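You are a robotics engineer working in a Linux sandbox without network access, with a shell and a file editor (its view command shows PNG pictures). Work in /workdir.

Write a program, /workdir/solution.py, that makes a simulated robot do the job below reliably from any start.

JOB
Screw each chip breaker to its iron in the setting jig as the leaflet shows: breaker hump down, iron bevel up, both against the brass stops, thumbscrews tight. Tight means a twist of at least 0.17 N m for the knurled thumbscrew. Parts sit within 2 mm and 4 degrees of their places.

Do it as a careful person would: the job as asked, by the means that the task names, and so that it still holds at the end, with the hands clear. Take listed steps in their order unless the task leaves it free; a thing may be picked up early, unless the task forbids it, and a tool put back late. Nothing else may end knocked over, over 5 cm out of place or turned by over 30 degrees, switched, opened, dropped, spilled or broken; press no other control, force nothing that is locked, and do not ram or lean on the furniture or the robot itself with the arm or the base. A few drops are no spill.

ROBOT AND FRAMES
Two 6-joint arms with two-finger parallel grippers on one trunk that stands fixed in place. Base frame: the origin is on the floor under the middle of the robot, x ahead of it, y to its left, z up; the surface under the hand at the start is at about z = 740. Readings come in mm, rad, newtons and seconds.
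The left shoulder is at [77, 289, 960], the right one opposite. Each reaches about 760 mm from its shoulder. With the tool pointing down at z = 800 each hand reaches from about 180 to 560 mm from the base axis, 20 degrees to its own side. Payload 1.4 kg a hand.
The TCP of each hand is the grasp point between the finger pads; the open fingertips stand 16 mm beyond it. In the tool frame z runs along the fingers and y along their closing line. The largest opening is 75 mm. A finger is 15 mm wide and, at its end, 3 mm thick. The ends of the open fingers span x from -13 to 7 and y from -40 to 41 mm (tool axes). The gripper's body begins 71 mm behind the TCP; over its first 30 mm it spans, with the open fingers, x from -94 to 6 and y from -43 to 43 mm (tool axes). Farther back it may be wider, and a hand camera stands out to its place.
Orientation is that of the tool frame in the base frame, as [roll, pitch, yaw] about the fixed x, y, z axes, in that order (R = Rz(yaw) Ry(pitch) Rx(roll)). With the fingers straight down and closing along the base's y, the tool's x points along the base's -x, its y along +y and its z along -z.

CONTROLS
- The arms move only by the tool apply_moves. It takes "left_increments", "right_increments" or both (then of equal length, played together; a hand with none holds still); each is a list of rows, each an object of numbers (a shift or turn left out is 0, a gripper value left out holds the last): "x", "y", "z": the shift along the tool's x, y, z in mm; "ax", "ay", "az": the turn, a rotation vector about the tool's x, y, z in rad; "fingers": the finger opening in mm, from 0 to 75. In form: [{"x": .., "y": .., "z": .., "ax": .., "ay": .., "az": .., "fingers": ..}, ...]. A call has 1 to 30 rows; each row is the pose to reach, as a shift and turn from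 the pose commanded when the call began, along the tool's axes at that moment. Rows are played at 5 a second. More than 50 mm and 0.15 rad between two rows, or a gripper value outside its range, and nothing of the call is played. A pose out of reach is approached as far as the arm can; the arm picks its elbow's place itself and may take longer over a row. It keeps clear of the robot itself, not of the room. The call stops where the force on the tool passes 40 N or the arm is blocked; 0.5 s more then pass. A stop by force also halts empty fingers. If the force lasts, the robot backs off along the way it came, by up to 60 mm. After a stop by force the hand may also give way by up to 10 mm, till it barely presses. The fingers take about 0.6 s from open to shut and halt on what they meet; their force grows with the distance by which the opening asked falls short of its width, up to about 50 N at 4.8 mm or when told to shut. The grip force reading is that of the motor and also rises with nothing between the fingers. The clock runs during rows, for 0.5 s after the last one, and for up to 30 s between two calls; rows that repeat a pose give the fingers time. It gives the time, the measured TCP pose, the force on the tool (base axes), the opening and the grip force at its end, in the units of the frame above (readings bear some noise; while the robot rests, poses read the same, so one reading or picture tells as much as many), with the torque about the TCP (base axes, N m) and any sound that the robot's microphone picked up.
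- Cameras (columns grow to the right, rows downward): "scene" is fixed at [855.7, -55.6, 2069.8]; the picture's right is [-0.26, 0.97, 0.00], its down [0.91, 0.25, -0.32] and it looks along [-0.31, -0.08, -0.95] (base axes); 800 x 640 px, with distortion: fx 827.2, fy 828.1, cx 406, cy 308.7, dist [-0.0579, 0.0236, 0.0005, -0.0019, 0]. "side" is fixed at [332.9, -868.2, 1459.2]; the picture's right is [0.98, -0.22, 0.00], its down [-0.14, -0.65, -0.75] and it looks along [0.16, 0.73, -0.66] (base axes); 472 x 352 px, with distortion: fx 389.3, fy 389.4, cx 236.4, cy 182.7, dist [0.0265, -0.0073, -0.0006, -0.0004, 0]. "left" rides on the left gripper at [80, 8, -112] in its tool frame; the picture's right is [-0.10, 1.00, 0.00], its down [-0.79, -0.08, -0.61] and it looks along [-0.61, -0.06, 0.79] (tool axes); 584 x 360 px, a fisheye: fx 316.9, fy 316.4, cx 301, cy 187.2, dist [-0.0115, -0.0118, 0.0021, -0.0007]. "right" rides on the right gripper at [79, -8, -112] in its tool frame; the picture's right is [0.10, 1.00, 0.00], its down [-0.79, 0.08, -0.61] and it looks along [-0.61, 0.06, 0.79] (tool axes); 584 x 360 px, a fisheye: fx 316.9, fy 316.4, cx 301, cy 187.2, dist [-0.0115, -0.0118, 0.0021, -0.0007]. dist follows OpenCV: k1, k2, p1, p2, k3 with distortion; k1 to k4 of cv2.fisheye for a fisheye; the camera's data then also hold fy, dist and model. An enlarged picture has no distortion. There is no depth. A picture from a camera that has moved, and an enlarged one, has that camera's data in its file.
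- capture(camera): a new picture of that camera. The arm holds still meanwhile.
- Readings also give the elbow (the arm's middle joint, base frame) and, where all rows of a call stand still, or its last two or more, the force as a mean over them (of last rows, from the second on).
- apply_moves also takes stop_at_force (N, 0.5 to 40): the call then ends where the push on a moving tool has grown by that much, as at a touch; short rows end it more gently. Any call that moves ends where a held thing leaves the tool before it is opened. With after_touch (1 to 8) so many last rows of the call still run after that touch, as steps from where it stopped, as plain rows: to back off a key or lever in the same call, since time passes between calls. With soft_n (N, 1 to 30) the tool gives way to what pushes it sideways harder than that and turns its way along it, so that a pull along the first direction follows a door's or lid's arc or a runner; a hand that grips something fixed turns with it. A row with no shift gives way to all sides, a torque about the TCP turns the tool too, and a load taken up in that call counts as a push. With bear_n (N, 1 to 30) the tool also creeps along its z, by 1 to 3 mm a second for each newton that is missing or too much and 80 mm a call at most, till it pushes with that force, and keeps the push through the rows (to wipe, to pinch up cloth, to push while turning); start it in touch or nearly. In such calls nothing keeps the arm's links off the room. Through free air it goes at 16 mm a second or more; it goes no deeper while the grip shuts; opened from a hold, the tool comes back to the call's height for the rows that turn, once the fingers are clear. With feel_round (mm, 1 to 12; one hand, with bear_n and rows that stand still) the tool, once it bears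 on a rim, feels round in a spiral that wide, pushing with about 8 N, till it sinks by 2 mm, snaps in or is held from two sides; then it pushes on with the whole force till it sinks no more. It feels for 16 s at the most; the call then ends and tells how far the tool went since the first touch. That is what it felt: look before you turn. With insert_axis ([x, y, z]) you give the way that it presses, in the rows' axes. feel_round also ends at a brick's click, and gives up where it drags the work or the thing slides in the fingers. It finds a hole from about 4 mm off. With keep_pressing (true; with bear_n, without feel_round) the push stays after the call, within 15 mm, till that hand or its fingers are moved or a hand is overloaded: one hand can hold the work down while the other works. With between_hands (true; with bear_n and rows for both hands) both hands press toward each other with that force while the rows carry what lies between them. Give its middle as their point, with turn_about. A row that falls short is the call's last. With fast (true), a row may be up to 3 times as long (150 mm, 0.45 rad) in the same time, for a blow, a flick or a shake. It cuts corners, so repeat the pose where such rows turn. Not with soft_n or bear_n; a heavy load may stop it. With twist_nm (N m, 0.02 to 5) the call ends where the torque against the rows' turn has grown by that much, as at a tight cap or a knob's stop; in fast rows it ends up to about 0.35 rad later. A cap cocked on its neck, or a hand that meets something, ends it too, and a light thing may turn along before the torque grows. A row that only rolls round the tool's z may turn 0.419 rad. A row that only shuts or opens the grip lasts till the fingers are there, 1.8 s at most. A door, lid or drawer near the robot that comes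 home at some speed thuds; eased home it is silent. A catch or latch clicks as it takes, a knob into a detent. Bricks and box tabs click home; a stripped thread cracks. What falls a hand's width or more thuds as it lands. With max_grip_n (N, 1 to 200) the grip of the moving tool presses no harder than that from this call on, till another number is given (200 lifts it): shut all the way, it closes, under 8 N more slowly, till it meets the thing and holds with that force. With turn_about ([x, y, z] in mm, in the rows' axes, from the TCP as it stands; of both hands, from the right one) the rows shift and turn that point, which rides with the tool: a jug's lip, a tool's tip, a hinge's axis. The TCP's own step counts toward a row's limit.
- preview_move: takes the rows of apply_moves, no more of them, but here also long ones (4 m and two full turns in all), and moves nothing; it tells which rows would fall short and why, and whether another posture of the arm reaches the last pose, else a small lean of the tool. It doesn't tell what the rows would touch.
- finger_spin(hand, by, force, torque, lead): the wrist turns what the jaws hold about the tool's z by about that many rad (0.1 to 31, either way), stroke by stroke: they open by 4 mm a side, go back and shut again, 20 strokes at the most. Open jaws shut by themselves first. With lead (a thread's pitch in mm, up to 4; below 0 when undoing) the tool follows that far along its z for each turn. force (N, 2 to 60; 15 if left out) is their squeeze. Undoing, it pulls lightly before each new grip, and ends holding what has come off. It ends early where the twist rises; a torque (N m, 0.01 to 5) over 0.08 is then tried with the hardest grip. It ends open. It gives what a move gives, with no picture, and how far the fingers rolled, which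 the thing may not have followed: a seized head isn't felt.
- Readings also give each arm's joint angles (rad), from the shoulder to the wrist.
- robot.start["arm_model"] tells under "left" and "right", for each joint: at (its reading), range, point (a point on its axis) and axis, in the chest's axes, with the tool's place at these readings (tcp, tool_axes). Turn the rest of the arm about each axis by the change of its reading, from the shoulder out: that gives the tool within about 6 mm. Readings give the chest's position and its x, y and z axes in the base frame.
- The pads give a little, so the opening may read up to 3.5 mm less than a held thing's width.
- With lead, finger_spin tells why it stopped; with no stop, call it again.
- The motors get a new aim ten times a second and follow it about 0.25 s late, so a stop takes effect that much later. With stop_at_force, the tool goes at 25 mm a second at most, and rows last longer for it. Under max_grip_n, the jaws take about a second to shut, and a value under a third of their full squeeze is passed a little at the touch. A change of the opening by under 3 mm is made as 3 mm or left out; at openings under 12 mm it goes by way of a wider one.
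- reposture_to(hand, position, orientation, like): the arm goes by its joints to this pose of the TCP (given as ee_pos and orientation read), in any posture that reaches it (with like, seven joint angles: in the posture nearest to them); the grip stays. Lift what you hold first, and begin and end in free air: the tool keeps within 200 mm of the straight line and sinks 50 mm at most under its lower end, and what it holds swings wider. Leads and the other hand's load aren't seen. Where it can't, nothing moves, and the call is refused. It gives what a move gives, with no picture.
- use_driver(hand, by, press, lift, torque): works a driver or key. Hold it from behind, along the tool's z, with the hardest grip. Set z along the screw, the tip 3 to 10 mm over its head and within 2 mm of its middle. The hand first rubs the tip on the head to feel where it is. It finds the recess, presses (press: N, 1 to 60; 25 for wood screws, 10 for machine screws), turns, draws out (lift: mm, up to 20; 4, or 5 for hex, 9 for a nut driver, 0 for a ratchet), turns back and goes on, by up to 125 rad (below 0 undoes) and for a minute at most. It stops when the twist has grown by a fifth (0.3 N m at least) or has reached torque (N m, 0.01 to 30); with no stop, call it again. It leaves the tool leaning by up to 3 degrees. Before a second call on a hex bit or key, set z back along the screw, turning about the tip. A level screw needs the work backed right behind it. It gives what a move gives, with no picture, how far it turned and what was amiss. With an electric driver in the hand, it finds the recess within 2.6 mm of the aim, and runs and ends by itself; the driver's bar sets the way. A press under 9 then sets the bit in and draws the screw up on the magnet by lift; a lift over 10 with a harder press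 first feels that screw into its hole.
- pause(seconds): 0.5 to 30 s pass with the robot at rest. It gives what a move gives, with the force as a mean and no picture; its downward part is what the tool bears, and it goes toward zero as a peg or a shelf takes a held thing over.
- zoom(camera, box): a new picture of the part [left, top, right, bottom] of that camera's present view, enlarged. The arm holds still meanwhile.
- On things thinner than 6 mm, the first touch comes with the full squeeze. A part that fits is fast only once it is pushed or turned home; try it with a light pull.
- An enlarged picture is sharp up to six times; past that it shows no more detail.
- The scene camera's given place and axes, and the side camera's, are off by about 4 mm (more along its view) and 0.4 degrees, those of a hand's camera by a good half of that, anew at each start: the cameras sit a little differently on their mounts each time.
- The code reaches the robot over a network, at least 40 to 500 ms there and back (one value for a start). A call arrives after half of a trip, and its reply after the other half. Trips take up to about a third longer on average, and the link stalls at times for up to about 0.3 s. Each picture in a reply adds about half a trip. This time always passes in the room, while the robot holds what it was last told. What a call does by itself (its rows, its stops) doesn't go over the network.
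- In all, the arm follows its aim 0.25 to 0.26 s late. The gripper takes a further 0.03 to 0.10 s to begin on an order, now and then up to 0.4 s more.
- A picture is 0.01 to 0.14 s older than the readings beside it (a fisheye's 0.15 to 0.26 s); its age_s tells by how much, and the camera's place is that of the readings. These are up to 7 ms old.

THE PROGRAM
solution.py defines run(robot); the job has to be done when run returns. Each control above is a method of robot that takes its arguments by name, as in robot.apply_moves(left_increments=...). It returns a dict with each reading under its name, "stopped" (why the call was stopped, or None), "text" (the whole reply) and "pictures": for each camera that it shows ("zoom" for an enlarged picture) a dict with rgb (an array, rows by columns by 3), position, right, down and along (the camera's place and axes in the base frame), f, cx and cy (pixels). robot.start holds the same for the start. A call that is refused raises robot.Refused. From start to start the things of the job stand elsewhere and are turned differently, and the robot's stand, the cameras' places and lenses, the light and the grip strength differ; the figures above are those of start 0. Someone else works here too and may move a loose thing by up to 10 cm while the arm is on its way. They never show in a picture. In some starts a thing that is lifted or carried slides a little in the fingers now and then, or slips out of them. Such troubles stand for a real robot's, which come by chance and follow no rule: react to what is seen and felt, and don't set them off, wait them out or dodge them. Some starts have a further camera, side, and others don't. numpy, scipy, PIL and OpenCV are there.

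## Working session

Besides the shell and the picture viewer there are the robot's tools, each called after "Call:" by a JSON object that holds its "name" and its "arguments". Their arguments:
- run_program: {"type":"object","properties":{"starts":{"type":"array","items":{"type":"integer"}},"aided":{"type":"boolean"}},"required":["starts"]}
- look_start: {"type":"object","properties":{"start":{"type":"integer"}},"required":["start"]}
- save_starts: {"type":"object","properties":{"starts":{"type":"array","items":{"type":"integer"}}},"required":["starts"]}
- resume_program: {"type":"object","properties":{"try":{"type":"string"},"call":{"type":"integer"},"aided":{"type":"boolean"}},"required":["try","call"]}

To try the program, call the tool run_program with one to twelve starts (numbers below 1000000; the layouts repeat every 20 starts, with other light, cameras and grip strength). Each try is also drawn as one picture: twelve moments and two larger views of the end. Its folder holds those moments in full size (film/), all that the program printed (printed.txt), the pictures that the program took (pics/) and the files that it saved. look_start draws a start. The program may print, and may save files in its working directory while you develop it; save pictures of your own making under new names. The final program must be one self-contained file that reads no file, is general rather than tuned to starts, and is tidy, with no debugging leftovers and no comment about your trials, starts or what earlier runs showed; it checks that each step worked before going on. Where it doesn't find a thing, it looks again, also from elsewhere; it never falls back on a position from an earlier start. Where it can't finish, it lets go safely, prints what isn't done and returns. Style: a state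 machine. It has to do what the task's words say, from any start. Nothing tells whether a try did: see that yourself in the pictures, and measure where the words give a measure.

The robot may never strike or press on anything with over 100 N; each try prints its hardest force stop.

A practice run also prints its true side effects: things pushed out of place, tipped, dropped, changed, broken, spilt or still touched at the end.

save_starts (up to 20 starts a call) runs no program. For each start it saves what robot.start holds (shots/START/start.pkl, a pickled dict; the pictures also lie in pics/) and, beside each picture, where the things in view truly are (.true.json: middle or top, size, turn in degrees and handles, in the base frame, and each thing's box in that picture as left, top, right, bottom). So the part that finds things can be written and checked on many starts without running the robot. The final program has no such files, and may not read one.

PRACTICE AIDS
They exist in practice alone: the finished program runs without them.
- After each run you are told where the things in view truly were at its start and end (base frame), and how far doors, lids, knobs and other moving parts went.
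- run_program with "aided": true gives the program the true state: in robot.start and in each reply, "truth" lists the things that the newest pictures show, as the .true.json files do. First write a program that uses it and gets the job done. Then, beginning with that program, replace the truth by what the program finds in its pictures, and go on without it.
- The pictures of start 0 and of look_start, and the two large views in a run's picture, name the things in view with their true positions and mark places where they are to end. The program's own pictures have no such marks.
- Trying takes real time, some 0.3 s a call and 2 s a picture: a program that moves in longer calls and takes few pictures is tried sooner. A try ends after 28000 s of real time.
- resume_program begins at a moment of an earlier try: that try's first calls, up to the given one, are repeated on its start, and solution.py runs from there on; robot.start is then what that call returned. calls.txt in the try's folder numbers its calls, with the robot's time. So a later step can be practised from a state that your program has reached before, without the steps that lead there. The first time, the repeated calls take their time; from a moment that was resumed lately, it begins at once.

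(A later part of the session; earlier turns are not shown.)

```bash
cd /workdir/dev; python3 mock.py 4 0.01 2>&1 | tail -3; ./sm m_start4 | tail -5; ./build
```

```text
troubles 1 moves 16 seated 6 tight 3 t 1418
m_start4 30:wBr 59:DnBl 73:nBr 102:DmBl 117:mBr 147:mIr 173:mIr 199:DwIr 209:wIr 235:DnIr 246:nIr 273:nIr <283 the held thing left the tool> [283 carry the right arm didn't get there: the held thing left the tool] 285:search 292:nIr 320:Sr 346:T 481:Sr 507:T 665:Sr 691:T END troubles 1 moves 16 tight 3 real 33 cpu 33 t=1418 learnfail 0
2042 solution.py
```

Call:
{"name": "run_program", "arguments": {"starts": [200,201,202,203,204,205,206,207,208,209,210,211]}}

```text
start 200: the program ran to its end; ended at 1796 s after 945 calls; force stops 0; side effects: none; picture: runs/052_start200/film.png
truly, at the start (base frame, mm): narrow chip breaker middle [510.0, 110.0, 756.0], turned -90.0 degrees; narrow plane iron middle [600.0, -400.0, 757.0], turned -90.0 degrees; medium chip breaker middle [600.0, 110.0, 756.0], turned -90.0 degrees; medium plane iron middle [423.0, -404.0, 757.0], turned -93.0 degrees; wide chip breaker middle [420.0, 110.0, 756.0], turned -90.0 degrees; wide plane iron middle [510.0, -400.0, 757.0], turned -90.0 degrees; knurled thumbscrew middle [319.0, -194.0, 749.0], turned 173.0 degrees; knurled thumbscrew middle [384.0, -123.0, 749.0], turned -34.0 degrees; knurled thumbscrew middle [399.0, -283.0, 749.0], turned -156.0 degrees; plane knob middle [510.0, 320.0, 774.0], turned -90.0 degrees; plane frog middle [395.0, 382.0, 752.0], turned -90.0 degrees; knurled handle bolt middle [610.0, 315.0, 812.0], turned -90.0 degrees; plane handle middle [510.0, 406.0, 805.0], turned -90.0 degrees
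truly, at the end (base frame, mm): narrow chip breaker middle [566.0, -50.0, 764.0], turned 180.0 degrees; narrow plane iron middle [546.0, -50.0, 768.0], turned 180.0 degrees; medium chip breaker middle [566.0, -130.0, 764.0], turned 180.0 degrees; medium plane iron middle [540.0, -130.0, 768.0], turned 179.0 degrees; wide chip breaker middle [566.0, -218.0, 764.0], turned 180.0 degrees; wide plane iron middle [536.0, -218.0, 768.0], turned 180.0 degrees; knurled thumbscrew middle [550.0, -130.0, 771.0], turned -123.0 degrees; knurled thumbscrew middle [550.0, -218.0, 771.0], turned 51.0 degrees; knurled thumbscrew middle [550.0, -50.0, 771.0], turned -33.0 degrees; plane frog middle [395.0, 382.0, 752.0], turned -90.0 degrees; plane handle middle [510.0, 406.0, 805.0], turned -90.0 degrees; plane knob middle [510.0, 320.0, 774.0], turned -90.0 degrees; grey plane body middle [510.0, 640.0, 776.0], turned -90.0 degrees; knurled handle bolt middle [610.0, 315.0, 812.0], turned -90.0 degrees
drag: the medium chip breaker didn't follow the fingers
All three chip breakers are screwed on.

start 201: the program ran to its end; ended at 2615 s after 1295 calls; force stops 0; side effects: none; picture: runs/052_start201/film.png
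truly, at the start (base frame, mm): narrow chip breaker middle [510.0, 160.0, 756.0], turned -90.0 degrees; narrow plane iron middle [600.0, -348.0, 757.0], turned -93.0 degrees; medium chip breaker middle [600.0, 160.0, 756.0], turned -90.0 degrees; medium plane iron middle [430.0, -353.0, 757.0], turned -90.0 degrees; wide chip breaker middle [420.0, 160.0, 756.0], turned -90.0 degrees; wide plane iron middle [510.0, -350.0, 757.0], turned -90.0 degrees; knurled thumbscrew middle [397.0, -40.0, 748.0], turned -102.0 degrees; knurled thumbscrew middle [337.0, 18.0, 749.0], turned -60.0 degrees; knurled thumbscrew middle [329.0, -149.0, 748.0], turned -54.0 degrees; plane knob middle [510.0, 370.0, 774.0], turned -90.0 degrees; plane frog middle [395.0, 432.0, 752.0], turned -90.0 degrees; knurled handle bolt middle [610.0, 365.0, 812.0], turned -90.0 degrees; plane handle middle [510.0, 456.0, 805.0], turned -90.0 degrees; steel knob ring middle [385.0, 560.0, 744.0], turned -90.0 degrees
truly, at the end (base frame, mm): narrow chip breaker middle [566.0, 0.0, 764.0], turned 180.0 degrees; narrow plane iron middle [546.0, 0.0, 768.0], turned 180.0 degrees; medium chip breaker middle [566.0, -80.0, 764.0], turned 180.0 degrees; medium plane iron middle [540.0, -80.0, 768.0], turned 180.0 degrees; wide chip breaker middle [566.0, -168.0, 764.0], turned 179.0 degrees; wide plane iron middle [536.0, -168.0, 768.0], turned 180.0 degrees; knurled thumbscrew middle [550.0, 0.0, 771.0], turned 173.0 degrees; knurled thumbscrew middle [550.0, -168.0, 771.0], turned 33.0 degrees; knurled thumbscrew middle [550.0, -80.0, 771.0], turned 8.0 degrees; plane frog middle [395.0, 432.0, 752.0], turned -90.0 degrees; steel knob ring middle [385.0, 560.0, 744.0], turned -90.0 degrees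; plane handle middle [510.0, 456.0, 805.0], turned -90.0 degrees; plane knob middle [510.0, 370.0, 774.0], turned -90.0 degrees; knurled handle bolt middle [610.0, 365.0, 812.0], turned -90.0 degrees; grey plane body middle [510.0, 690.0, 776.0], turned -90.0 degrees
All three chip breakers are screwed on.

start 202: the program ran to its end; ended at 811 s after 459 calls; force stops 0; side effects: none; picture: runs/052_start202/film.png
truly, at the start (base frame, mm): narrow chip breaker middle [460.0, 160.0, 756.0], turned -90.0 degrees; narrow plane iron middle [550.0, -350.0, 757.0], turned -90.0 degrees; medium chip breaker middle [550.0, 160.0, 756.0], turned -90.0 degrees; medium plane iron middle [370.0, -350.0, 757.0], turned -90.0 degrees; wide chip breaker middle [370.0, 160.0, 756.0], turned -90.0 degrees; wide plane iron middle [460.0, -350.0, 757.0], turned -90.0 degrees; knurled thumbscrew middle [337.0, -16.0, 748.0], turned -133.0 degrees; knurled thumbscrew middle [326.0, -213.0, 749.0], turned -148.0 degrees; knurled thumbscrew middle [283.0, -197.0, 749.0], turned 3.0 degrees; plane knob middle [460.0, 370.0, 774.0], turned -90.0 degrees; knurled handle bolt middle [560.0, 365.0, 812.0], turned -90.0 degrees; plane frog middle [345.0, 432.0, 752.0], turned -90.0 degrees; plane handle middle [460.0, 456.0, 805.0], turned -90.0 degrees
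truly, at the end (base frame, mm): narrow chip breaker middle [516.0, 0.0, 764.0], turned 180.0 degrees; narrow plane iron middle [550.0, -350.0, 757.0], turned -90.0 degrees; medium chip breaker middle [516.0, -80.0, 764.0], turned 180.0 degrees; medium plane iron middle [486.0, -32.0, 772.0], turned -178.0 degrees; wide chip breaker middle [516.0, -168.0, 764.0], turned 180.0 degrees; wide plane iron middle [486.0, -168.0, 768.0], turned -180.0 degrees; knurled thumbscrew middle [337.0, -16.0, 748.0], turned -133.0 degrees; knurled thumbscrew middle [326.0, -213.0, 749.0], turned -148.0 degrees; knurled thumbscrew middle [283.0, -197.0, 749.0], turned 3.0 degrees; plane frog middle [345.0, 432.0, 752.0], turned -90.0 degrees; steel knob ring middle [335.0, 560.0, 744.0], turned -90.0 degrees; plane handle middle [460.0, 456.0, 805.0], turned -90.0 degrees; plane knob middle [460.0, 370.0, 774.0], turned -90.0 degrees; knurled handle bolt middle [560.0, 365.0, 812.0], turned -90.0 degrees; grey plane body middle [460.0, 690.0, 776.0], turned -90.0 degrees; end rail middle [530.0, -695.0, 749.0], turned 1.0 degrees
carry: the left arm didn't get there: stopped in row 17 (left hand): the held thing left the tool; the commanded pose is now the measured one
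grasp: the narrow chip breaker has moved
grasp: the medium iron isn't in the fingers: they are 19.4 mm apart
Not done: the narrow iron isn't in its place; the medium iron isn't in its place; no thumbscrew is tight in the narrow bay; no thumbscrew is tight in the medium bay; no thumbscrew is tight in the wide bay

start 203: the program ran to its end; ended at 1676 s after 961 calls; force stops 1, the hardest at 40 N; side effects: none; picture: runs/052_start203/film.png
truly, at the start (base frame, mm): narrow chip breaker middle [360.0, 160.0, 756.0], turned -90.0 degrees; narrow plane iron middle [450.0, -350.0, 757.0], turned -90.0 degrees; medium chip breaker middle [450.0, 160.0, 756.0], turned -90.0 degrees; medium plane iron middle [270.0, -350.0, 757.0], turned -90.0 degrees; wide chip breaker middle [270.0, 160.0, 756.0], turned -90.0 degrees; wide plane iron middle [359.0, -349.0, 757.0], turned -91.0 degrees; knurled thumbscrew middle [212.0, 70.0, 749.0], turned 26.0 degrees; knurled thumbscrew middle [246.0, -97.0, 748.0], turned -14.0 degrees; knurled thumbscrew middle [240.0, -223.0, 749.0], turned 4.0 degrees; knurled handle bolt middle [460.0, 365.0, 812.0], turned -90.0 degrees; plane knob middle [360.0, 370.0, 774.0], turned -90.0 degrees; plane handle middle [360.0, 456.0, 805.0], turned -90.0 degrees; plane frog middle [245.0, 432.0, 752.0], turned -90.0 degrees; chip breaker leaflet middle [654.0, -131.0, 873.0], turned -107.0 degrees
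truly, at the end (base frame, mm): narrow chip breaker middle [416.0, 0.0, 764.0], turned 180.0 degrees; narrow plane iron middle [396.0, 0.0, 768.0], turned 179.0 degrees; medium chip breaker middle [416.0, -80.0, 764.0], turned 180.0 degrees; medium plane iron middle [391.0, -80.0, 768.0], turned 180.0 degrees; wide chip breaker middle [416.0, -168.0, 764.0], turned 179.0 degrees; wide plane iron middle [386.0, -168.0, 768.0], turned 179.0 degrees; knurled thumbscrew middle [400.0, 0.0, 771.0], turned -98.0 degrees; knurled thumbscrew middle [400.0, -168.0, 771.0], turned -132.0 degrees; knurled thumbscrew middle [400.0, -80.0, 771.0], turned 160.0 degrees; plane handle middle [360.0, 456.0, 805.0], turned -90.0 degrees; plane frog middle [245.0, 432.0, 752.0], turned -90.0 degrees; plane knob middle [360.0, 370.0, 774.0], turned -90.0 degrees; steel knob ring middle [235.0, 560.0, 744.0], turned -90.0 degrees; knurled handle bolt middle [460.0, 365.0, 812.0], turned -90.0 degrees; grey plane body middle [360.0, 690.0, 776.0], turned -90.0 degrees; end rail middle [430.0, -695.0, 749.0], turned 1.0 degrees
grasp: the right arm didn't get there: stopped in row 5 (right hand): the held thing left the tool; the commanded pose is now the measured one
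grasp: the medium iron isn't in the fingers: they are 0.0 mm apart
turn_screw: the thumbscrew isn't between the fingers
All three chip breakers are screwed on.

start 204: the program ran to its end; ended at 1986 s after 992 calls; force stops 0; side effects: none; picture: runs/052_start204/film.png
truly, at the start (base frame, mm): narrow chip breaker middle [560.0, 60.0, 756.0], turned -90.0 degrees; narrow plane iron middle [650.0, -450.0, 757.0], turned -90.0 degrees; medium chip breaker middle [650.0, 60.0, 756.0], turned -90.0 degrees; medium plane iron middle [472.0, -454.0, 757.0], turned -90.0 degrees; wide chip breaker middle [470.0, 60.0, 756.0], turned -90.0 degrees; wide plane iron middle [560.0, -450.0, 757.0], turned -90.0 degrees; knurled thumbscrew middle [381.0, -144.0, 748.0], turned -125.0 degrees; knurled thumbscrew middle [367.0, -233.0, 749.0], turned 56.0 degrees; knurled thumbscrew middle [383.0, -362.0, 749.0], turned 35.0 degrees; steel knob ring middle [435.0, 460.0, 744.0], turned -90.0 degrees; plane frog middle [445.0, 332.0, 752.0], turned -90.0 degrees; plane handle middle [560.0, 356.0, 805.0], turned -90.0 degrees; plane knob middle [560.0, 270.0, 774.0], turned -90.0 degrees; grey plane body middle [560.0, 590.0, 776.0], turned -90.0 degrees; knurled handle bolt middle [660.0, 265.0, 812.0], turned -90.0 degrees
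truly, at the end (base frame, mm): narrow chip breaker middle [616.0, -100.0, 764.0], turned 180.0 degrees; narrow plane iron middle [596.0, -100.0, 768.0], turned -180.0 degrees; medium chip breaker middle [616.0, -180.0, 764.0], turned 180.0 degrees; medium plane iron middle [590.0, -180.0, 768.0], turned -180.0 degrees; wide chip breaker middle [616.0, -268.0, 764.0], turned 180.0 degrees; wide plane iron middle [586.0, -268.0, 768.0], turned 180.0 degrees; knurled thumbscrew middle [600.0, -268.0, 771.0], turned 133.0 degrees; knurled thumbscrew middle [600.0, -180.0, 771.0], turned -144.0 degrees; knurled thumbscrew middle [600.0, -100.0, 771.0], turned -157.0 degrees; steel knob ring middle [435.0, 460.0, 744.0], turned -90.0 degrees; plane frog middle [445.0, 332.0, 752.0], turned -90.0 degrees; plane handle middle [560.0, 356.0, 805.0], turned -90.0 degrees; grey plane body middle [560.0, 590.0, 776.0], turned -90.0 degrees; plane knob middle [560.0, 270.0, 774.0], turned -90.0 degrees
All three chip breakers are screwed on.

start 205: the program ran to its end; ended at 1461 s after 924 calls; force stops 0; side effects: none; picture: runs/052_start205/film.png
truly, at the start (base frame, mm): narrow chip breaker middle [410.0, 110.0, 756.0], turned -90.0 degrees; narrow plane iron middle [500.0, -400.0, 757.0], turned -90.0 degrees; medium chip breaker middle [500.0, 110.0, 756.0], turned -90.0 degrees; medium plane iron middle [320.0, -400.0, 757.0], turned -90.0 degrees; wide chip breaker middle [320.0, 110.0, 756.0], turned -90.0 degrees; wide plane iron middle [410.0, -400.0, 757.0], turned -90.0 degrees; knurled thumbscrew middle [299.0, 7.0, 748.0], turned 52.0 degrees; knurled thumbscrew middle [231.0, -62.0, 748.0], turned 91.0 degrees; knurled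 thumbscrew middle [255.0, -187.0, 756.0], turned -90.0 degrees; plane knob middle [410.0, 320.0, 774.0], turned -90.0 degrees; knurled handle bolt middle [510.0, 315.0, 812.0], turned -90.0 degrees; plane frog middle [295.0, 382.0, 752.0], turned -90.0 degrees; plane handle middle [410.0, 406.0, 805.0], turned -90.0 degrees; chip breaker leaflet middle [655.0, -219.0, 873.0], turned -92.0 degrees; steel knob ring middle [285.0, 510.0, 744.0], turned -90.0 degrees
truly, at the end (base frame, mm): narrow chip breaker middle [466.0, -50.0, 764.0], turned 180.0 degrees; narrow plane iron middle [446.0, -50.0, 768.0], turned 180.0 degrees; medium chip breaker middle [466.0, -130.0, 764.0], turned 180.0 degrees; medium plane iron middle [440.0, -130.0, 768.0], turned 179.0 degrees; wide chip breaker middle [466.0, -218.0, 764.0], turned 180.0 degrees; wide plane iron middle [436.0, -218.0, 768.0], turned 180.0 degrees; knurled thumbscrew middle [450.0, -130.0, 771.0], turned -165.0 degrees; knurled thumbscrew middle [450.0, -218.0, 771.0], turned 170.0 degrees; knurled thumbscrew middle [450.0, -50.0, 771.0], turned 65.0 degrees; plane frog middle [295.0, 382.0, 752.0], turned -90.0 degrees; steel knob ring middle [285.0, 510.0, 744.0], turned -90.0 degrees; plane handle middle [410.0, 406.0, 805.0], turned -90.0 degrees; plane knob middle [410.0, 320.0, 774.0], turned -90.0 degrees; knurled handle bolt middle [510.0, 315.0, 812.0], turned -90.0 degrees; grey plane body middle [410.0, 640.0, 776.0], turned -90.0 degrees; end rail middle [480.0, -745.0, 749.0], turned 1.0 degrees
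All three chip breakers are screwed on.

start 206: the program ran to its end; ended at 1383 s after 866 calls; force stops 0; side effects: none; picture: runs/052_start206/film.png
truly, at the start (base frame, mm): narrow chip breaker middle [460.0, 110.0, 756.0], turned -90.0 degrees; narrow plane iron middle [550.0, -400.0, 757.0], turned -90.0 degrees; medium chip breaker middle [550.0, 110.0, 756.0], turned -90.0 degrees; medium plane iron middle [370.0, -400.0, 757.0], turned -90.0 degrees; wide chip breaker middle [370.0, 110.0, 756.0], turned -90.0 degrees; wide plane iron middle [452.0, -399.0, 757.0], turned -94.0 degrees; knurled thumbscrew middle [262.0, 1.0, 749.0], turned -50.0 degrees; knurled thumbscrew middle [305.0, -135.0, 756.0], turned -90.0 degrees; knurled thumbscrew middle [303.0, -242.0, 749.0], turned -147.0 degrees; plane knob middle [460.0, 320.0, 774.0], turned -90.0 degrees; plane frog middle [345.0, 382.0, 752.0], turned -90.0 degrees; knurled handle bolt middle [560.0, 315.0, 812.0], turned -90.0 degrees; plane handle middle [460.0, 406.0, 805.0], turned -90.0 degrees
truly, at the end (base frame, mm): narrow chip breaker middle [516.0, -50.0, 764.0], turned 179.0 degrees; narrow plane iron middle [496.0, -50.0, 768.0], turned 180.0 degrees; medium chip breaker middle [516.0, -130.0, 764.0], turned 180.0 degrees; medium plane iron middle [490.0, -130.0, 768.0], turned 180.0 degrees; wide chip breaker middle [516.0, -218.0, 764.0], turned 180.0 degrees; wide plane iron middle [486.0, -218.0, 768.0], turned 180.0 degrees; knurled thumbscrew middle [500.0, -50.0, 771.0], turned 154.0 degrees; knurled thumbscrew middle [500.0, -218.0, 771.0], turned 64.0 degrees; knurled thumbscrew middle [500.0, -130.0, 771.0], turned 9.0 degrees; plane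 frog middle [345.0, 382.0, 752.0], turned -90.0 degrees; steel knob ring middle [335.0, 510.0, 744.0], turned -90.0 degrees; plane handle middle [460.0, 406.0, 805.0], turned -90.0 degrees; plane knob middle [460.0, 320.0, 774.0], turned -90.0 degrees; grey plane body middle [460.0, 640.0, 776.0], turned -90.0 degrees; knurled handle bolt middle [560.0, 315.0, 812.0], turned -90.0 degrees
All three chip breakers are screwed on.

start 207: the program ran to its end; ended at 1831 s after 1010 calls; force stops 0; side effects: none; picture: runs/052_start207/film.png
truly, at the start (base frame, mm): narrow chip breaker middle [510.0, 260.0, 756.0], turned -90.0 degrees; narrow plane iron middle [600.0, -250.0, 757.0], turned -90.0 degrees; medium chip breaker middle [600.0, 260.0, 756.0], turned -90.0 degrees; medium plane iron middle [420.0, -250.0, 757.0], turned -90.0 degrees; wide chip breaker middle [420.0, 260.0, 756.0], turned -90.0 degrees; wide plane iron middle [510.0, -250.0, 757.0], turned -90.0 degrees; knurled thumbscrew middle [348.0, 190.0, 749.0], turned 179.0 degrees; knurled thumbscrew middle [384.0, 131.0, 751.0], turned 94.0 degrees; knurled thumbscrew middle [362.0, -140.0, 749.0], turned 144.0 degrees; plane knob middle [510.0, 470.0, 774.0], turned -90.0 degrees; plane frog middle [395.0, 532.0, 752.0], turned -90.0 degrees; knurled handle bolt middle [610.0, 465.0, 812.0], turned -90.0 degrees; end rail middle [580.0, -595.0, 749.0], turned 1.0 degrees; plane handle middle [510.0, 556.0, 805.0], turned -90.0 degrees; end rail middle [580.0, -665.0, 749.0], turned -1.0 degrees
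truly, at the end (base frame, mm): narrow chip breaker middle [565.0, 100.0, 764.0], turned -180.0 degrees; narrow plane iron middle [546.0, 100.0, 768.0], turned 180.0 degrees; medium chip breaker middle [566.0, 20.0, 764.0], turned 180.0 degrees; medium plane iron middle [540.0, 20.0, 768.0], turned 180.0 degrees; wide chip breaker middle [566.0, -68.0, 764.0], turned 179.0 degrees; wide plane iron middle [536.0, -68.0, 768.0], turned 180.0 degrees; knurled thumbscrew middle [550.0, 100.0, 771.0], turned -111.0 degrees; knurled thumbscrew middle [550.0, 20.0, 771.0], turned -147.0 degrees; knurled thumbscrew middle [550.0, -68.0, 771.0], turned -61.0 degrees; plane frog middle [395.0, 532.0, 752.0], turned -90.0 degrees; plane handle middle [510.0, 556.0, 805.0], turned -90.0 degrees; plane knob middle [510.0, 470.0, 774.0], turned -90.0 degrees; steel knob ring middle [385.0, 660.0, 744.0], turned -90.0 degrees; knurled handle bolt middle [610.0, 465.0, 812.0], turned -90.0 degrees; end rail middle [580.0, -595.0, 749.0], turned 1.0 degrees
carry: the left arm didn't get there: stopped in row 7 (left hand): the held thing left the tool; the commanded pose is now the measured one
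grasp: the left arm didn't get there: stopped in row 7 (left hand): the held thing left the tool; the commanded pose is now the measured one
All three chip breakers are screwed on.

start 208: the program ran to its end; ended at 1559 s after 854 calls; force stops 0; side effects: none; picture: runs/052_start208/film.png
truly, at the start (base frame, mm): narrow chip breaker middle [410.0, 110.0, 756.0], turned -90.0 degrees; narrow plane iron middle [500.0, -400.0, 757.0], turned -90.0 degrees; medium chip breaker middle [500.0, 110.0, 756.0], turned -90.0 degrees; medium plane iron middle [320.0, -400.0, 757.0], turned -90.0 degrees; wide chip breaker middle [320.0, 110.0, 756.0], turned -90.0 degrees; wide plane iron middle [410.0, -400.0, 757.0], turned -90.0 degrees; knurled thumbscrew middle [256.0, 24.0, 749.0], turned -70.0 degrees; knurled thumbscrew middle [291.0, -138.0, 749.0], turned 66.0 degrees; knurled thumbscrew middle [287.0, -218.0, 749.0], turned 103.0 degrees; plane knob middle [410.0, 320.0, 774.0], turned -90.0 degrees; knurled handle bolt middle [510.0, 315.0, 812.0], turned -90.0 degrees; plane frog middle [295.0, 382.0, 752.0], turned -90.0 degrees; plane handle middle [410.0, 406.0, 805.0], turned -90.0 degrees; chip breaker leaflet middle [731.0, -221.0, 873.0], turned -102.0 degrees
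truly, at the end (base frame, mm): narrow chip breaker middle [466.0, -50.0, 764.0], turned 179.0 degrees; narrow plane iron middle [446.0, -50.0, 768.0], turned 180.0 degrees; medium chip breaker middle [466.0, -130.0, 764.0], turned 180.0 degrees; medium plane iron middle [440.0, -130.0, 768.0], turned 180.0 degrees; wide chip breaker middle [466.0, -218.0, 764.0], turned 180.0 degrees; wide plane iron middle [436.0, -218.0, 768.0], turned 180.0 degrees; knurled thumbscrew middle [450.0, -50.0, 771.0], turned 84.0 degrees; knurled thumbscrew middle [450.0, -218.0, 771.0], turned -135.0 degrees; knurled thumbscrew middle [450.0, -130.0, 771.0], turned -101.0 degrees; plane frog middle [295.0, 382.0, 752.0], turned -90.0 degrees; steel knob ring middle [285.0, 510.0, 744.0], turned -90.0 degrees; plane handle middle [410.0, 406.0, 805.0], turned -90.0 degrees; plane knob middle [410.0, 320.0, 774.0], turned -90.0 degrees; knurled handle bolt middle [510.0, 315.0, 812.0], turned -90.0 degrees; grey plane body middle [410.0, 640.0, 776.0], turned -90.0 degrees; end rail middle [480.0, -745.0, 749.0], turned 1.0 degrees
All three chip breakers are screwed on.

start 209: the program ran to its end; ended at 1934 s after 984 calls; force stops 1, the hardest at 40 N; side effects: none; picture: runs/052_start209/film.png
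truly, at the start (base frame, mm): narrow chip breaker middle [410.0, 160.0, 756.0], turned -90.0 degrees; narrow plane iron middle [500.0, -350.0, 757.0], turned -90.0 degrees; medium chip breaker middle [500.0, 160.0, 756.0], turned -90.0 degrees; medium plane iron middle [320.0, -350.0, 757.0], turned -90.0 degrees; wide chip breaker middle [320.0, 160.0, 756.0], turned -90.0 degrees; wide plane iron middle [410.0, -350.0, 757.0], turned -90.0 degrees; knurled thumbscrew middle [245.0, 91.0, 749.0], turned 84.0 degrees; knurled thumbscrew middle [290.0, -76.0, 751.0], turned -85.0 degrees; knurled thumbscrew middle [275.0, -226.0, 749.0], turned 16.0 degrees; plane knob middle [410.0, 370.0, 774.0], turned -90.0 degrees; knurled handle bolt middle [510.0, 365.0, 812.0], turned -90.0 degrees; plane frog middle [295.0, 432.0, 752.0], turned -90.0 degrees; plane handle middle [410.0, 456.0, 805.0], turned -90.0 degrees; chip breaker leaflet middle [680.0, -44.0, 873.0], turned -91.0 degrees
truly, at the end (base frame, mm): narrow chip breaker middle [465.0, 0.0, 764.0], turned 180.0 degrees; narrow plane iron middle [446.0, 0.0, 768.0], turned 180.0 degrees; medium chip breaker middle [466.0, -80.0, 764.0], turned 180.0 degrees; medium plane iron middle [440.0, -80.0, 768.0], turned 180.0 degrees; wide chip breaker middle [466.0, -168.0, 764.0], turned 179.0 degrees; wide plane iron middle [436.0, -168.0, 768.0], turned 179.0 degrees; knurled thumbscrew middle [449.0, 0.0, 772.0], turned -92.0 degrees; knurled thumbscrew middle [450.0, -168.0, 771.0], turned 135.0 degrees; knurled thumbscrew middle [450.0, -80.0, 771.0], turned 151.0 degrees; plane frog middle [295.0, 432.0, 752.0], turned -90.0 degrees; plane handle middle [410.0, 456.0, 805.0], turned -90.0 degrees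; steel knob ring middle [285.0, 560.0, 744.0], turned -90.0 degrees; plane knob middle [410.0, 370.0, 774.0], turned -90.0 degrees; knurled handle bolt middle [510.0, 365.0, 812.0], turned -90.0 degrees; grey plane body middle [410.0, 690.0, 776.0], turned -90.0 degrees; end rail middle [480.0, -695.0, 749.0], turned 1.0 degrees
grasp: the medium iron isn't in the fingers: they are 19.1 mm apart
turn_screw: the hand has met something while it turned the thumbscrew
All three chip breakers are screwed on.

start 210: the program ran to its end; ended at 1835 s after 920 calls; force stops 0; side effects: none; picture: runs/052_start210/film.png
truly, at the start (base frame, mm): narrow chip breaker middle [510.0, 60.0, 756.0], turned -90.0 degrees; narrow plane iron middle [600.0, -450.0, 757.0], turned -90.0 degrees; medium chip breaker middle [600.0, 60.0, 756.0], turned -90.0 degrees; medium plane iron middle [433.0, -439.0, 757.0], turned -92.0 degrees; wide chip breaker middle [420.0, 60.0, 756.0], turned -90.0 degrees; wide plane iron middle [510.0, -450.0, 757.0], turned -90.0 degrees; knurled thumbscrew middle [377.0, -67.0, 749.0], turned 137.0 degrees; knurled thumbscrew middle [385.0, -157.0, 749.0], turned 71.0 degrees; knurled thumbscrew middle [390.0, -233.0, 751.0], turned -99.0 degrees; steel knob ring middle [385.0, 460.0, 744.0], turned -90.0 degrees; plane frog middle [395.0, 332.0, 752.0], turned -90.0 degrees; plane handle middle [510.0, 356.0, 805.0], turned -90.0 degrees; plane knob middle [510.0, 270.0, 774.0], turned -90.0 degrees; grey plane body middle [510.0, 590.0, 776.0], turned -90.0 degrees; knurled handle bolt middle [610.0, 265.0, 812.0], turned -90.0 degrees
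truly, at the end (base frame, mm): narrow chip breaker middle [566.0, -100.0, 764.0], turned 179.0 degrees; narrow plane iron middle [546.0, -100.0, 768.0], turned 180.0 degrees; medium chip breaker middle [565.0, -180.0, 764.0], turned 180.0 degrees; medium plane iron middle [541.0, -180.0, 768.0], turned -180.0 degrees; wide chip breaker middle [566.0, -268.0, 764.0], turned 180.0 degrees; wide plane iron middle [536.0, -268.0, 768.0], turned 180.0 degrees; knurled thumbscrew middle [550.0, -180.0, 771.0], turned -159.0 degrees; knurled thumbscrew middle [550.0, -268.0, 771.0], turned -42.0 degrees; knurled thumbscrew middle [550.0, -100.0, 771.0], turned 106.0 degrees; steel knob ring middle [385.0, 460.0, 744.0], turned -90.0 degrees; plane frog middle [395.0, 332.0, 752.0], turned -90.0 degrees; plane handle middle [510.0, 356.0, 805.0], turned -90.0 degrees; grey plane body middle [510.0, 590.0, 776.0], turned -90.0 degrees; plane knob middle [510.0, 270.0, 774.0], turned -90.0 degrees
All three chip breakers are screwed on.

start 211: the program ran to its end; ended at 1465 s after 834 calls; force stops 0; side effects: none; picture: runs/052_start211/film.png
truly, at the start (base frame, mm): narrow chip breaker middle [460.0, 110.0, 756.0], turned -90.0 degrees; narrow plane iron middle [550.0, -400.0, 757.0], turned -90.0 degrees; medium chip breaker middle [550.0, 110.0, 756.0], turned -90.0 degrees; medium plane iron middle [367.0, -384.0, 757.0], turned -90.0 degrees; wide chip breaker middle [370.0, 110.0, 756.0], turned -90.0 degrees; wide plane iron middle [469.0, -400.0, 757.0], turned -93.0 degrees; knurled thumbscrew middle [313.0, -26.0, 749.0], turned -101.0 degrees; knurled thumbscrew middle [347.0, -156.0, 748.0], turned -21.0 degrees; knurled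 thumbscrew middle [282.0, -246.0, 749.0], turned 78.0 degrees; plane knob middle [460.0, 320.0, 774.0], turned -90.0 degrees; plane frog middle [345.0, 382.0, 752.0], turned -90.0 degrees; knurled handle bolt middle [560.0, 315.0, 812.0], turned -90.0 degrees; plane handle middle [460.0, 406.0, 805.0], turned -90.0 degrees
truly, at the end (base frame, mm): narrow chip breaker middle [516.0, -50.0, 764.0], turned 180.0 degrees; narrow plane iron middle [496.0, -50.0, 768.0], turned 180.0 degrees; medium chip breaker middle [516.0, -130.0, 764.0], turned 180.0 degrees; medium plane iron middle [490.0, -130.0, 768.0], turned 180.0 degrees; wide chip breaker middle [516.0, -218.0, 764.0], turned 180.0 degrees; wide plane iron middle [486.0, -218.0, 768.0], turned 180.0 degrees; knurled thumbscrew middle [500.0, -130.0, 771.0], turned 49.0 degrees; knurled thumbscrew middle [500.0, -218.0, 771.0], turned 84.0 degrees; knurled thumbscrew middle [500.0, -50.0, 771.0], turned -55.0 degrees; plane frog middle [345.0, 382.0, 752.0], turned -90.0 degrees; steel knob ring middle [335.0, 510.0, 744.0], turned -90.0 degrees; plane handle middle [460.0, 406.0, 805.0], turned -90.0 degrees; plane knob middle [460.0, 320.0, 774.0], turned -90.0 degrees; grey plane body middle [460.0, 640.0, 776.0], turned -90.0 degrees; knurled handle bolt middle [560.0, 315.0, 812.0], turned -90.0 degrees
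All three chip breakers are screwed on.
```

```bash
cd /workdir; ls runs/052_start202; cut -c1-90 runs/052_start202/calls.txt | awk 'NR>170' | awk '{printf "%s | ", $0} NR%6==0 {print ""}' | head -14 | cut -c1-330; cat dev/stub.py
```

```text
calls.txt
film
film.png
pics
printed.txt
solution.py
171 299.6 s pause | 172 299.8 s capture | 173 301.5 s apply_moves | 174 302.5 s apply_moves | 175 303.6 s apply_moves | 176 304.6 s apply_moves | 
177 305.7 s pause | 178 305.9 s capture | 179 307.3 s apply_moves | 180 308.3 s apply_moves | 181 309.5 s apply_moves | 182 314.0 s apply_moves | 
183 316.1 s apply_moves | 184 317.9 s apply_moves | 185 319.0 s pause | 186 319.1 s capture | 187 321.9 s apply_moves | 188 327.1 s apply_moves | 
189 327.2 s capture | 190 327.5 s zoom | 191 337.2 s apply_moves | 192 338.5 s apply_moves | 193 339.6 s pause | 194 339.7 s capture | 
195 341.9 s apply_moves | 196 343.0 s pause | 197 343.2 s capture | 198 344.9 s apply_moves | 199 345.9 s apply_moves | 200 346.9 s apply_moves | 
201 349.0 s apply_moves | 202 350.6 s apply_moves | 203 352.7 s apply_moves | 204 353.8 s pause | 205 353.9 s capture | 206 355.5 s apply_moves | 
207 359.6 s apply_moves | 208 360.8 s apply_moves | 209 361.9 s pause | 210 362.1 s capture | 211 364.9 s apply_moves | 212 366.0 s pause | 
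213 366.2 s capture | 214 368.2 s apply_moves | 215 369.2 s apply_moves | 216 370.4 s pause | 217 370.5 s capture | 218 372.1 s apply_moves | 
219 373.2 s apply_moves | 220 374.4 s apply_moves | 221 376.6 s apply_moves | 222 378.3 s apply_moves | 223 380.0 s apply_moves | 224 381.1 s pause | 
225 381.2 s capture | 226 383.1 s apply_moves | 227 387.4 s apply_moves | 228 388.6 s apply_moves | 229 389.7 s pause | 230 389.9 s capture | 
231 391.8 s apply_moves | 232 392.9 s pause | 233 393.0 s capture | 234 395.5 s apply_moves | 235 397.2 s apply_moves | 236 399.2 s apply_moves | 
237 400.4 s pause | 238 400.5 s capture | 239 402.1 s apply_moves | 240 406.2 s apply_moves | 241 407.4 s apply_moves | 242 408.6 s pause | 
243 408.7 s capture | 244 410.5 s apply_moves | 245 411.5 s apply_moves | 246 412.6 s apply_moves | 247 413.6 s apply_moves | 248 414.8 s pause | 
249 414.9 s capture | 250 416.3 s apply_moves | 251 417.3 s apply_moves | 252 418.3 s apply_moves | 253 422.2 s apply_moves | 254 423.9 s apply_moves | 
import sys; sys.path.insert(0,'/workdir/dev')
from harness import main
def run(robot): main(robot)
```

View /workdir/runs/052_start202/film.png

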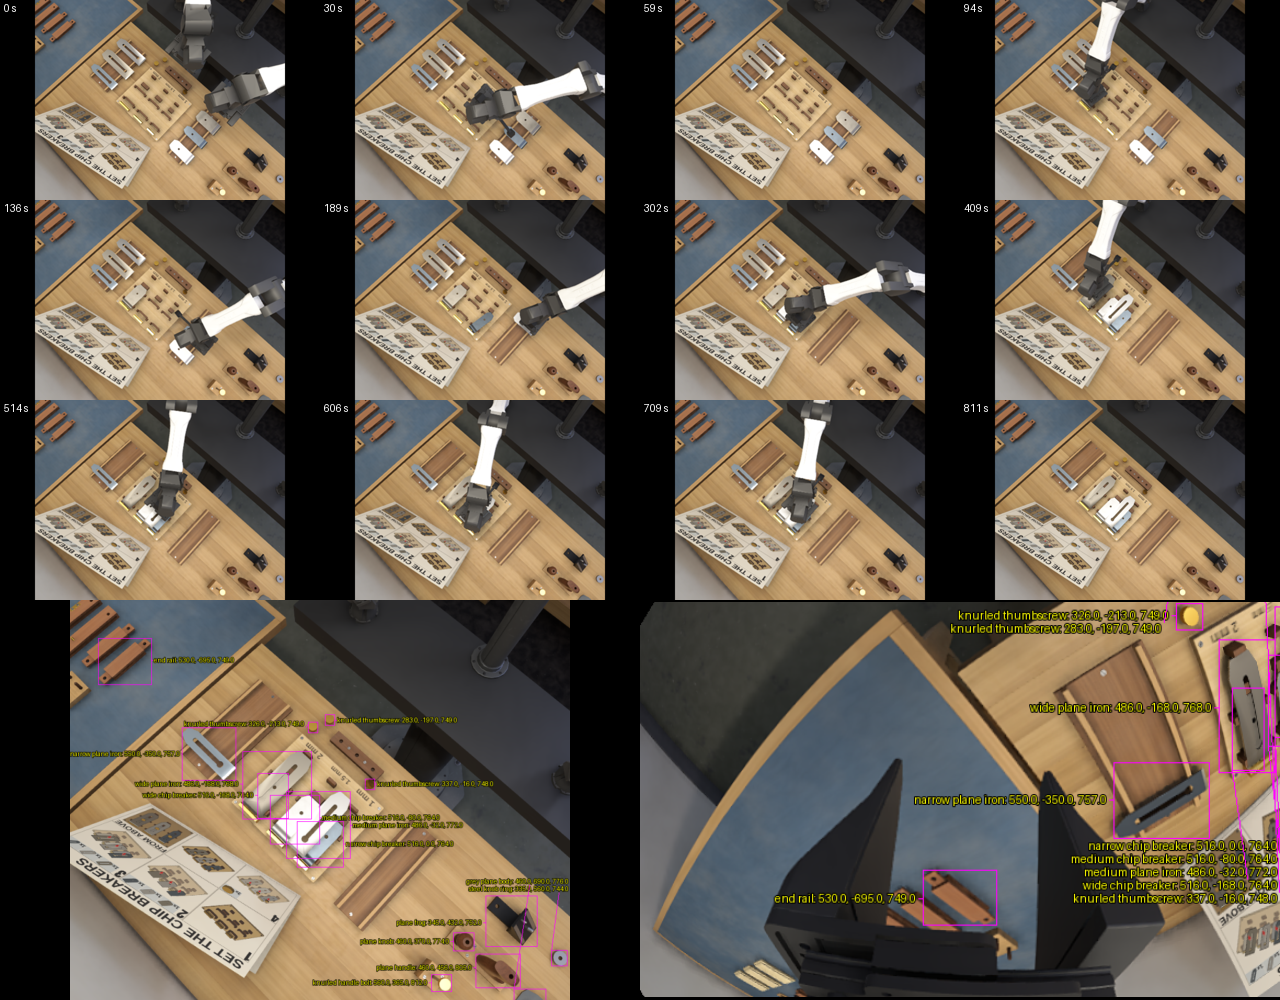

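```bash
cd /workdir; ls runs/052_start202/pics | grep png | wc -l; ls runs/052_start202/pics | grep png | sed -n '52,100p' | tr '\n' ' '; echo; cut -c1-90 runs/052_start202/calls.txt | awk 'NR>254 && NR<340 {printf "%s:%s:%s ", $1,$2,substr($4,1,1)}'; cat dev/sv.py | head -30
```

```text
121
263_right.png 269_right.png 272_right.png 277_right.png 283_right.png 289_right.png 297_right.png 302_right.png 305_right.png 317_scene.png 320_right.png 323_right.png 327_right.png 330_right.png 333_right.png 336_right.png 339_right.png 343_right.png 346_right.png 349_right.png 352_right.png 355_right.png 359_right.png 362_right.png 365_right.png 368_right.png 371_right.png 374_right.png 378_right.png 381_right.png 384_right.png 387_right.png 390_right.png 393_right.png 397_right.png 400_right.png 403_right.png 406_right.png 409_right.png 412_right.png 416_right.png 419_right.png 422_right.png 425_right.png 428_right.png 431_right.png 435_right.png 438_right.png 441_right.png 
255:425.7:a 256:426.9:p 257:427.0:c 258:437.3:a 259:439.3:a 260:440.5:p 261:440.6:c 262:442.7:a 263:443.9:p 264:444.0:c 265:445.6:a 266:446.6:a 267:447.6:a 268:449.5:a 269:450.5:a 270:452.4:a 271:454.0:a 272:455.7:a 273:457.7:a 274:462.8:a 275:462.9:c 276:476.8:a 277:477.9:p 278:478.1:c 279:480.0:a 280:481.1:p 281:481.2:c 282:487.5:a 283:488.6:p 284:488.7:c 285:490.6:a 286:491.8:p 287:491.9:c 288:498.4:a 289:499.5:p 290:499.7:c 291:501.6:a 292:502.7:p 293:502.8:c 294:508.8:a 295:509.9:p 296:510.1:c 297:512.4:a 298:513.5:p 299:513.6:c 300:519.9:a 301:521.0:p 302:521.2:c 303:523.5:a 304:524.6:p 305:524.8:c 306:531.1:a 307:532.3:p 308:532.5:c 309:534.6:a 310:535.7:p 311:535.8:c 312:542.1:a 313:543.2:p 314:543.3:c 315:545.2:a 316:546.3:p 317:546.5:c 318:552.6:a 319:553.8:p 320:553.9:c 321:556.2:a 322:557.3:p 323:557.5:c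 324:564.0:a 325:565.1:p 326:565.2:c 327:567.1:a 328:568.2:p 329:568.4:c 330:574.5:a 331:575.6:p 332:575.7:c 333:577.6:a 334:578.7:p 335:578.9:c 336:585.1:a 337:586.2:p 338:586.4:c 339:588.2:a from harness import *
def screw_lines(t,eye,place):
    m,ax=place[:3,3],place[:3,2]; sight=unit(eye-m); r=ax@sight; up=ax*np.sign(r); ac=unit(np.cross(up,sight))
    L=t.lines.copy()
    if r<0: L[:,t.parts==3]*=-1
    return (m+L@np.stack([np.cross(ac,up),ac,up])).mean(0)
def crop(v,t,place,sz=260,rad=24,chan=None):
    c=v.pixels(place[:3,3]); h=rad*v.lens['f']/np.linalg.norm(place[:3,3]-v.place[:3,3]); k=sz/(2*h)
    M=np.array([[k,0,sz/2-k*c[0]],[0,k,sz/2-k*c[1]]])
    src=v.lens['rgb'][...,::-1].copy() if chan is None else cv2.cvtColor(np.uint8(np.clip(80+2.5*chan,0,255)),cv2.COLOR_GRAY2BGR)
    im=cv2.warpAffine(src,M,(sz,sz),flags=cv2.INTER_CUBIC)
    def dots(P,col):
        for u in v.pixels(P)@M[:,:2].T+M[:,2]: cv2.circle(im,(int(u[0]*16),int(u[1]*16)),14,col,-1,cv2.LINE_AA,4)
    if isinstance(t,Screw):
        P=screw_lines(t,v.place[:3,3],place); dots(P[t.parts<2],(0,255,0)); dots(P[t.parts==2],(255,0,255)); dots(P[t.parts==3],(255,200,0))
    elif t is not None:
        for ch,e in t.outlines(v,place): dots(carry(place,t.visible(v,place,e).points),(0,255,0))
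    return im
if __name__=='__main__':
    run=os.path.basename(glob.glob('/workdir/runs/'+sys.argv[1]+'*')[0]); ns=list(map(int,sys.argv[2:])); TH=new_things(); ims=[]; seen=set()
    for n,k,d in load('/workdir/runs/'+run):
        if k in('measure','sighting') and n in ns and d['result'][0] is not None:
            key=(n,*np.round(d["result"][0][:3,3]/1))
            if key in seen: continue
            seen.add(key); v=rebuild(run,d['view'],TH); t=TH[d['thing']]; p=d['result'][0]; rad=26 if isinstance(t,Screw) else 90
            a=crop(v,t,p,rad=rad,sz=260 if rad<50 else 400); cv2.putText(a,f"{n} r{d['result'][1]:.2f}",(2,14),0,.5,(255,255,0),1); ims.append(a)
    mont('/workdir/v/s.png',ims,min(len(ims),5 if rad<50 else 3),260 if rad<50 else 400)
```

```bash
cd /workdir; ls runs/052_start202/pics | grep png | sed -n '30,56p' | tr '\n' ' '; python3 - <<'EOF'
import cv2,numpy as np,glob
F=sorted(glob.glob('runs/052_start202/pics/*right.png'))
F=[f for f in F if 195<int(f.split('/')[-1][:3])<262][:12]
ims=[]
for f in F:
    a=cv2.resize(cv2.imread(f),(438,270)); cv2.putText(a,f.split('/')[-1],(2,14),0,.5,(255,255,0),1); ims.append(a)
while len(ims)%3: ims.append(ims[0]*0)
cv2.imwrite('v/s.png',np.vstack([np.hstack(ims[i:i+3]) for i in range(0,len(ims),3)]))
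EOF
```

```text
140_right.png 150_right.png 156_right.png 160_right.png 169_right.png 173_right.png 177_right.png 182_right.png 189_left.png 192_left.png 203_left.png 206_left.png 213_left.png 222_left.png 225_scene.png 226_zoom.png 230_right.png 233_right.png 242_right.png 247_right.png 251_right.png 255_right.png 263_right.png 269_right.png 272_right.png 277_right.png 283_right.png 
```

View /workdir/v/s.png

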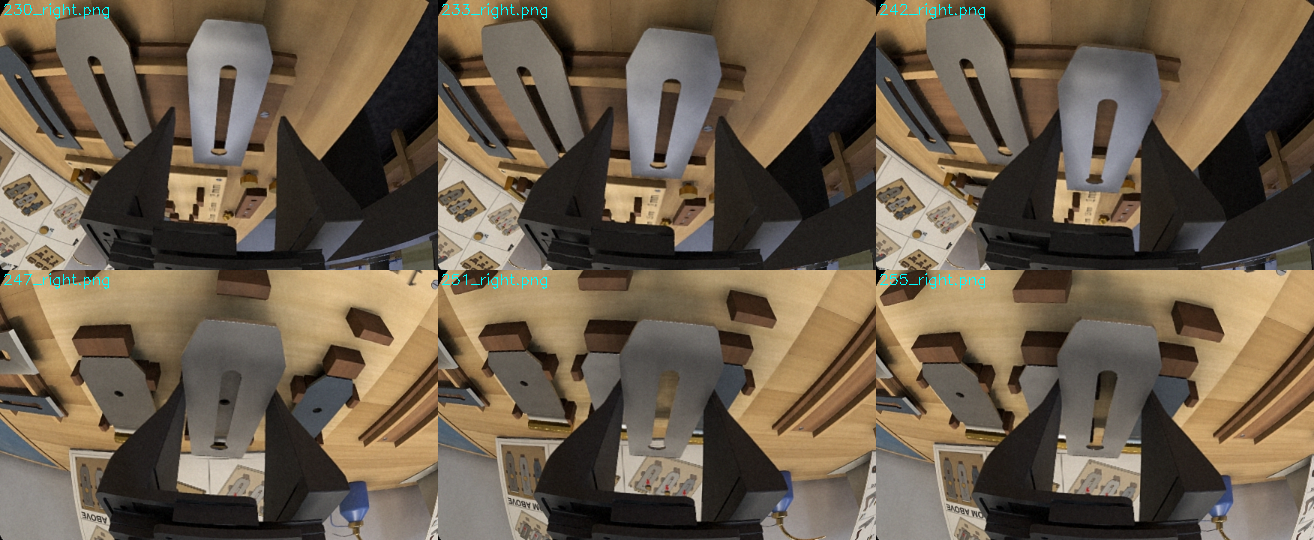

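```bash
cd /workdir; cat > dev/mp.py <<'EOF'
import cv2,numpy as np,glob,sys
run,a,b=sys.argv[1],int(sys.argv[2]),int(sys.argv[3])
F=sorted(glob.glob(f'/workdir/runs/{run}/pics/*.png'),key=lambda f:int(f.split('/')[-1].split('_')[0]))
F=[f for f in F if a<=int(f.split('/')[-1].split('_')[0])<=b][:12]
ims=[]
for f in F:
    a=cv2.resize(cv2.imread(f),(438,270)); cv2.putText(a,f.split('/')[-1],(2,14),0,.5,(255,255,0),1); ims.append(a)
while len(ims)%3: ims.append(ims[0]*0)
cv2.imwrite('/workdir/v/s.png',np.vstack([np.hstack(ims[i:i+3]) for i in range(0,len(ims),3)]))
EOF
python3 dev/mp.py 052_start202 296 331
```

```text
(no output)
```

View /workdir/v/s.png

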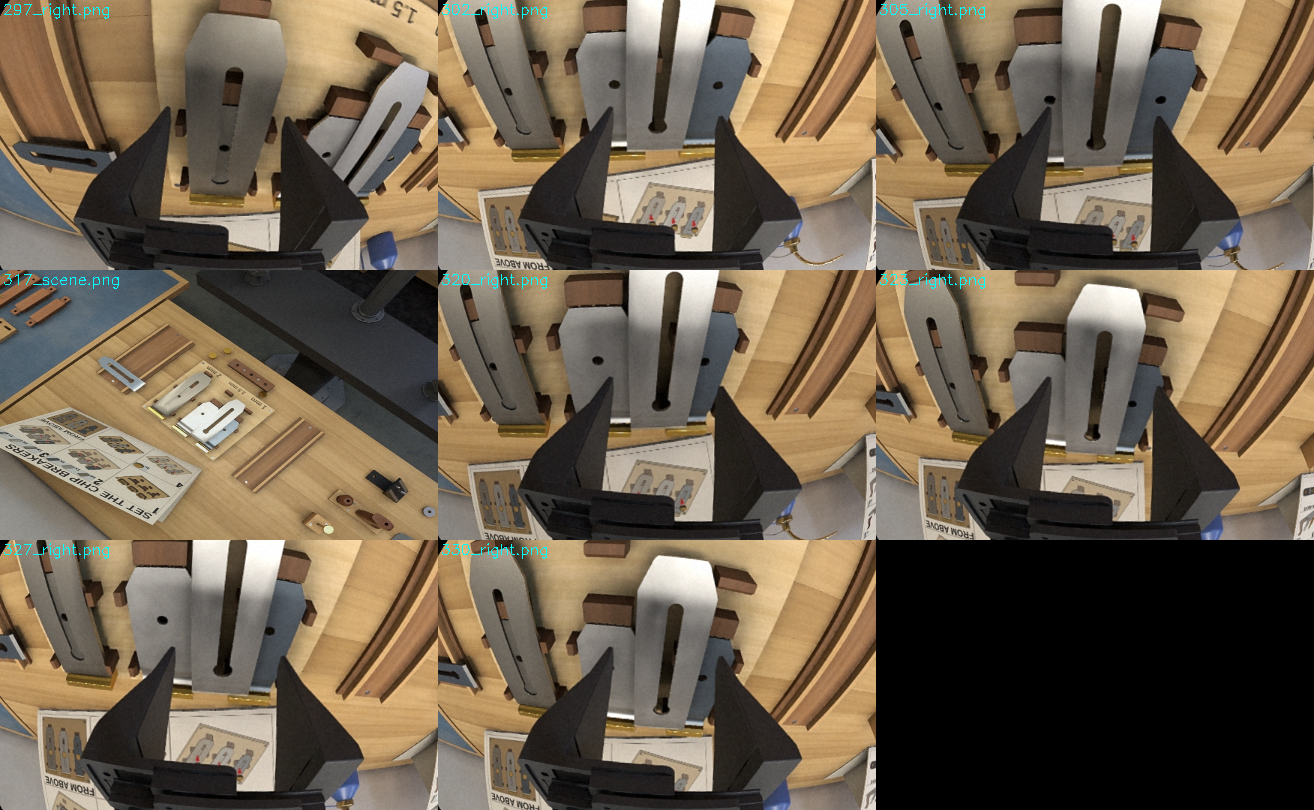

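```bash
cd /workdir/dev; cat > t42.py <<'EOF'
import glob,re,numpy as np
for f in sorted(glob.glob('../runs/04[0-9]_*/log.txt')+glob.glob('../runs/05*/log.txt')):
    L=open(f).read().split('\n'); last={}
    for i,l in enumerate(L):
        m=re.match(r'\[(\d+) \d+\]   sighting (\w+ [BI]) near \((\S+) (\S+) (\S+) y(\S+)',l)
        if m: last[m[2]]=tuple(map(float,m.groups()[2:]))
        m=re.match(r'\[(\d+) \d+\] GRASP (\w+ [BI]) (\w)',l)
        if m and last.get(m[2],(0,0,0))[2]>32:
            nxt=[x for x in L[i+1:i+16] if 'grip' in x or 'TROUBLE' in x][:2]
            print(f.split('/')[2],m[1],m[2],m[3],last[m[2]],l.split(m[3]+' c')[1][:42],[x.split('] ')[1].strip()[:40] for x in nxt])
EOF
python3 t42.py | cut -c1-200; grep -h "TROUBLE" ../runs/04[4-9]_*/log.txt ../runs/05*/log.txt | sed 's/^[^ ]* [^ ]* //; s/\(narrow\|wide\|medium\) //; s/left\|right//; s/[0-9.]\+/N/g' | cut -c1-100 | sort | uniq -c | sort -rn
```

```text
044_start148 214 medium I r (-136.5, 52.6, 36.9, -44.6) 1.7 (-161 75 46 yaw-45 lean7 cant10) -> (- ['grip 50.3']
051_start177 105 wide B r (-151.2, 78.7, 37.1, -0.3) 1.1 (-160 79 43 yaw-0 lean35 cant-0) -> (- ['grip 56.4']
051_start177 193 medium B r (-148.6, 80.1, 36.4, -0.2) 1.7 (-161 80 42 yaw-0 lean34 cant0) -> (-5 ['grip 50.7']
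     10 TROUBLE turn_screw the thumbscrew isn't between the fingers
      5 TROUBLE approach the thumbscrew is no longer where it was
      4 TROUBLE turn_screw the hand has met something while it turned the thumbscrew
      4 TROUBLE drag the chip breaker didn't follow the fingers
      4 TROUBLE carry the  arm didn't get there: stopped in row N (right hand): the held thing left the tool
      3 TROUBLE reach_screw the thumbscrew doesn't stand in its hole
      3 TROUBLE choose no way is known to fetch the chip breaker
      2 TROUBLE grasp the thumbscrew has moved
      2 TROUBLE grasp the  arm can't reach that far
      1 TROUBLE set_down the  arm didn't get there: stopped in row N (left hand): the force on the tool pass
      1 TROUBLE pinch the thumbscrew isn't in the fingers
      1 TROUBLE grasp the  arm didn't get there: stopped in row N (left hand): the held thing left the tool;
      1 TROUBLE drag the iron didn't follow the fingers
```

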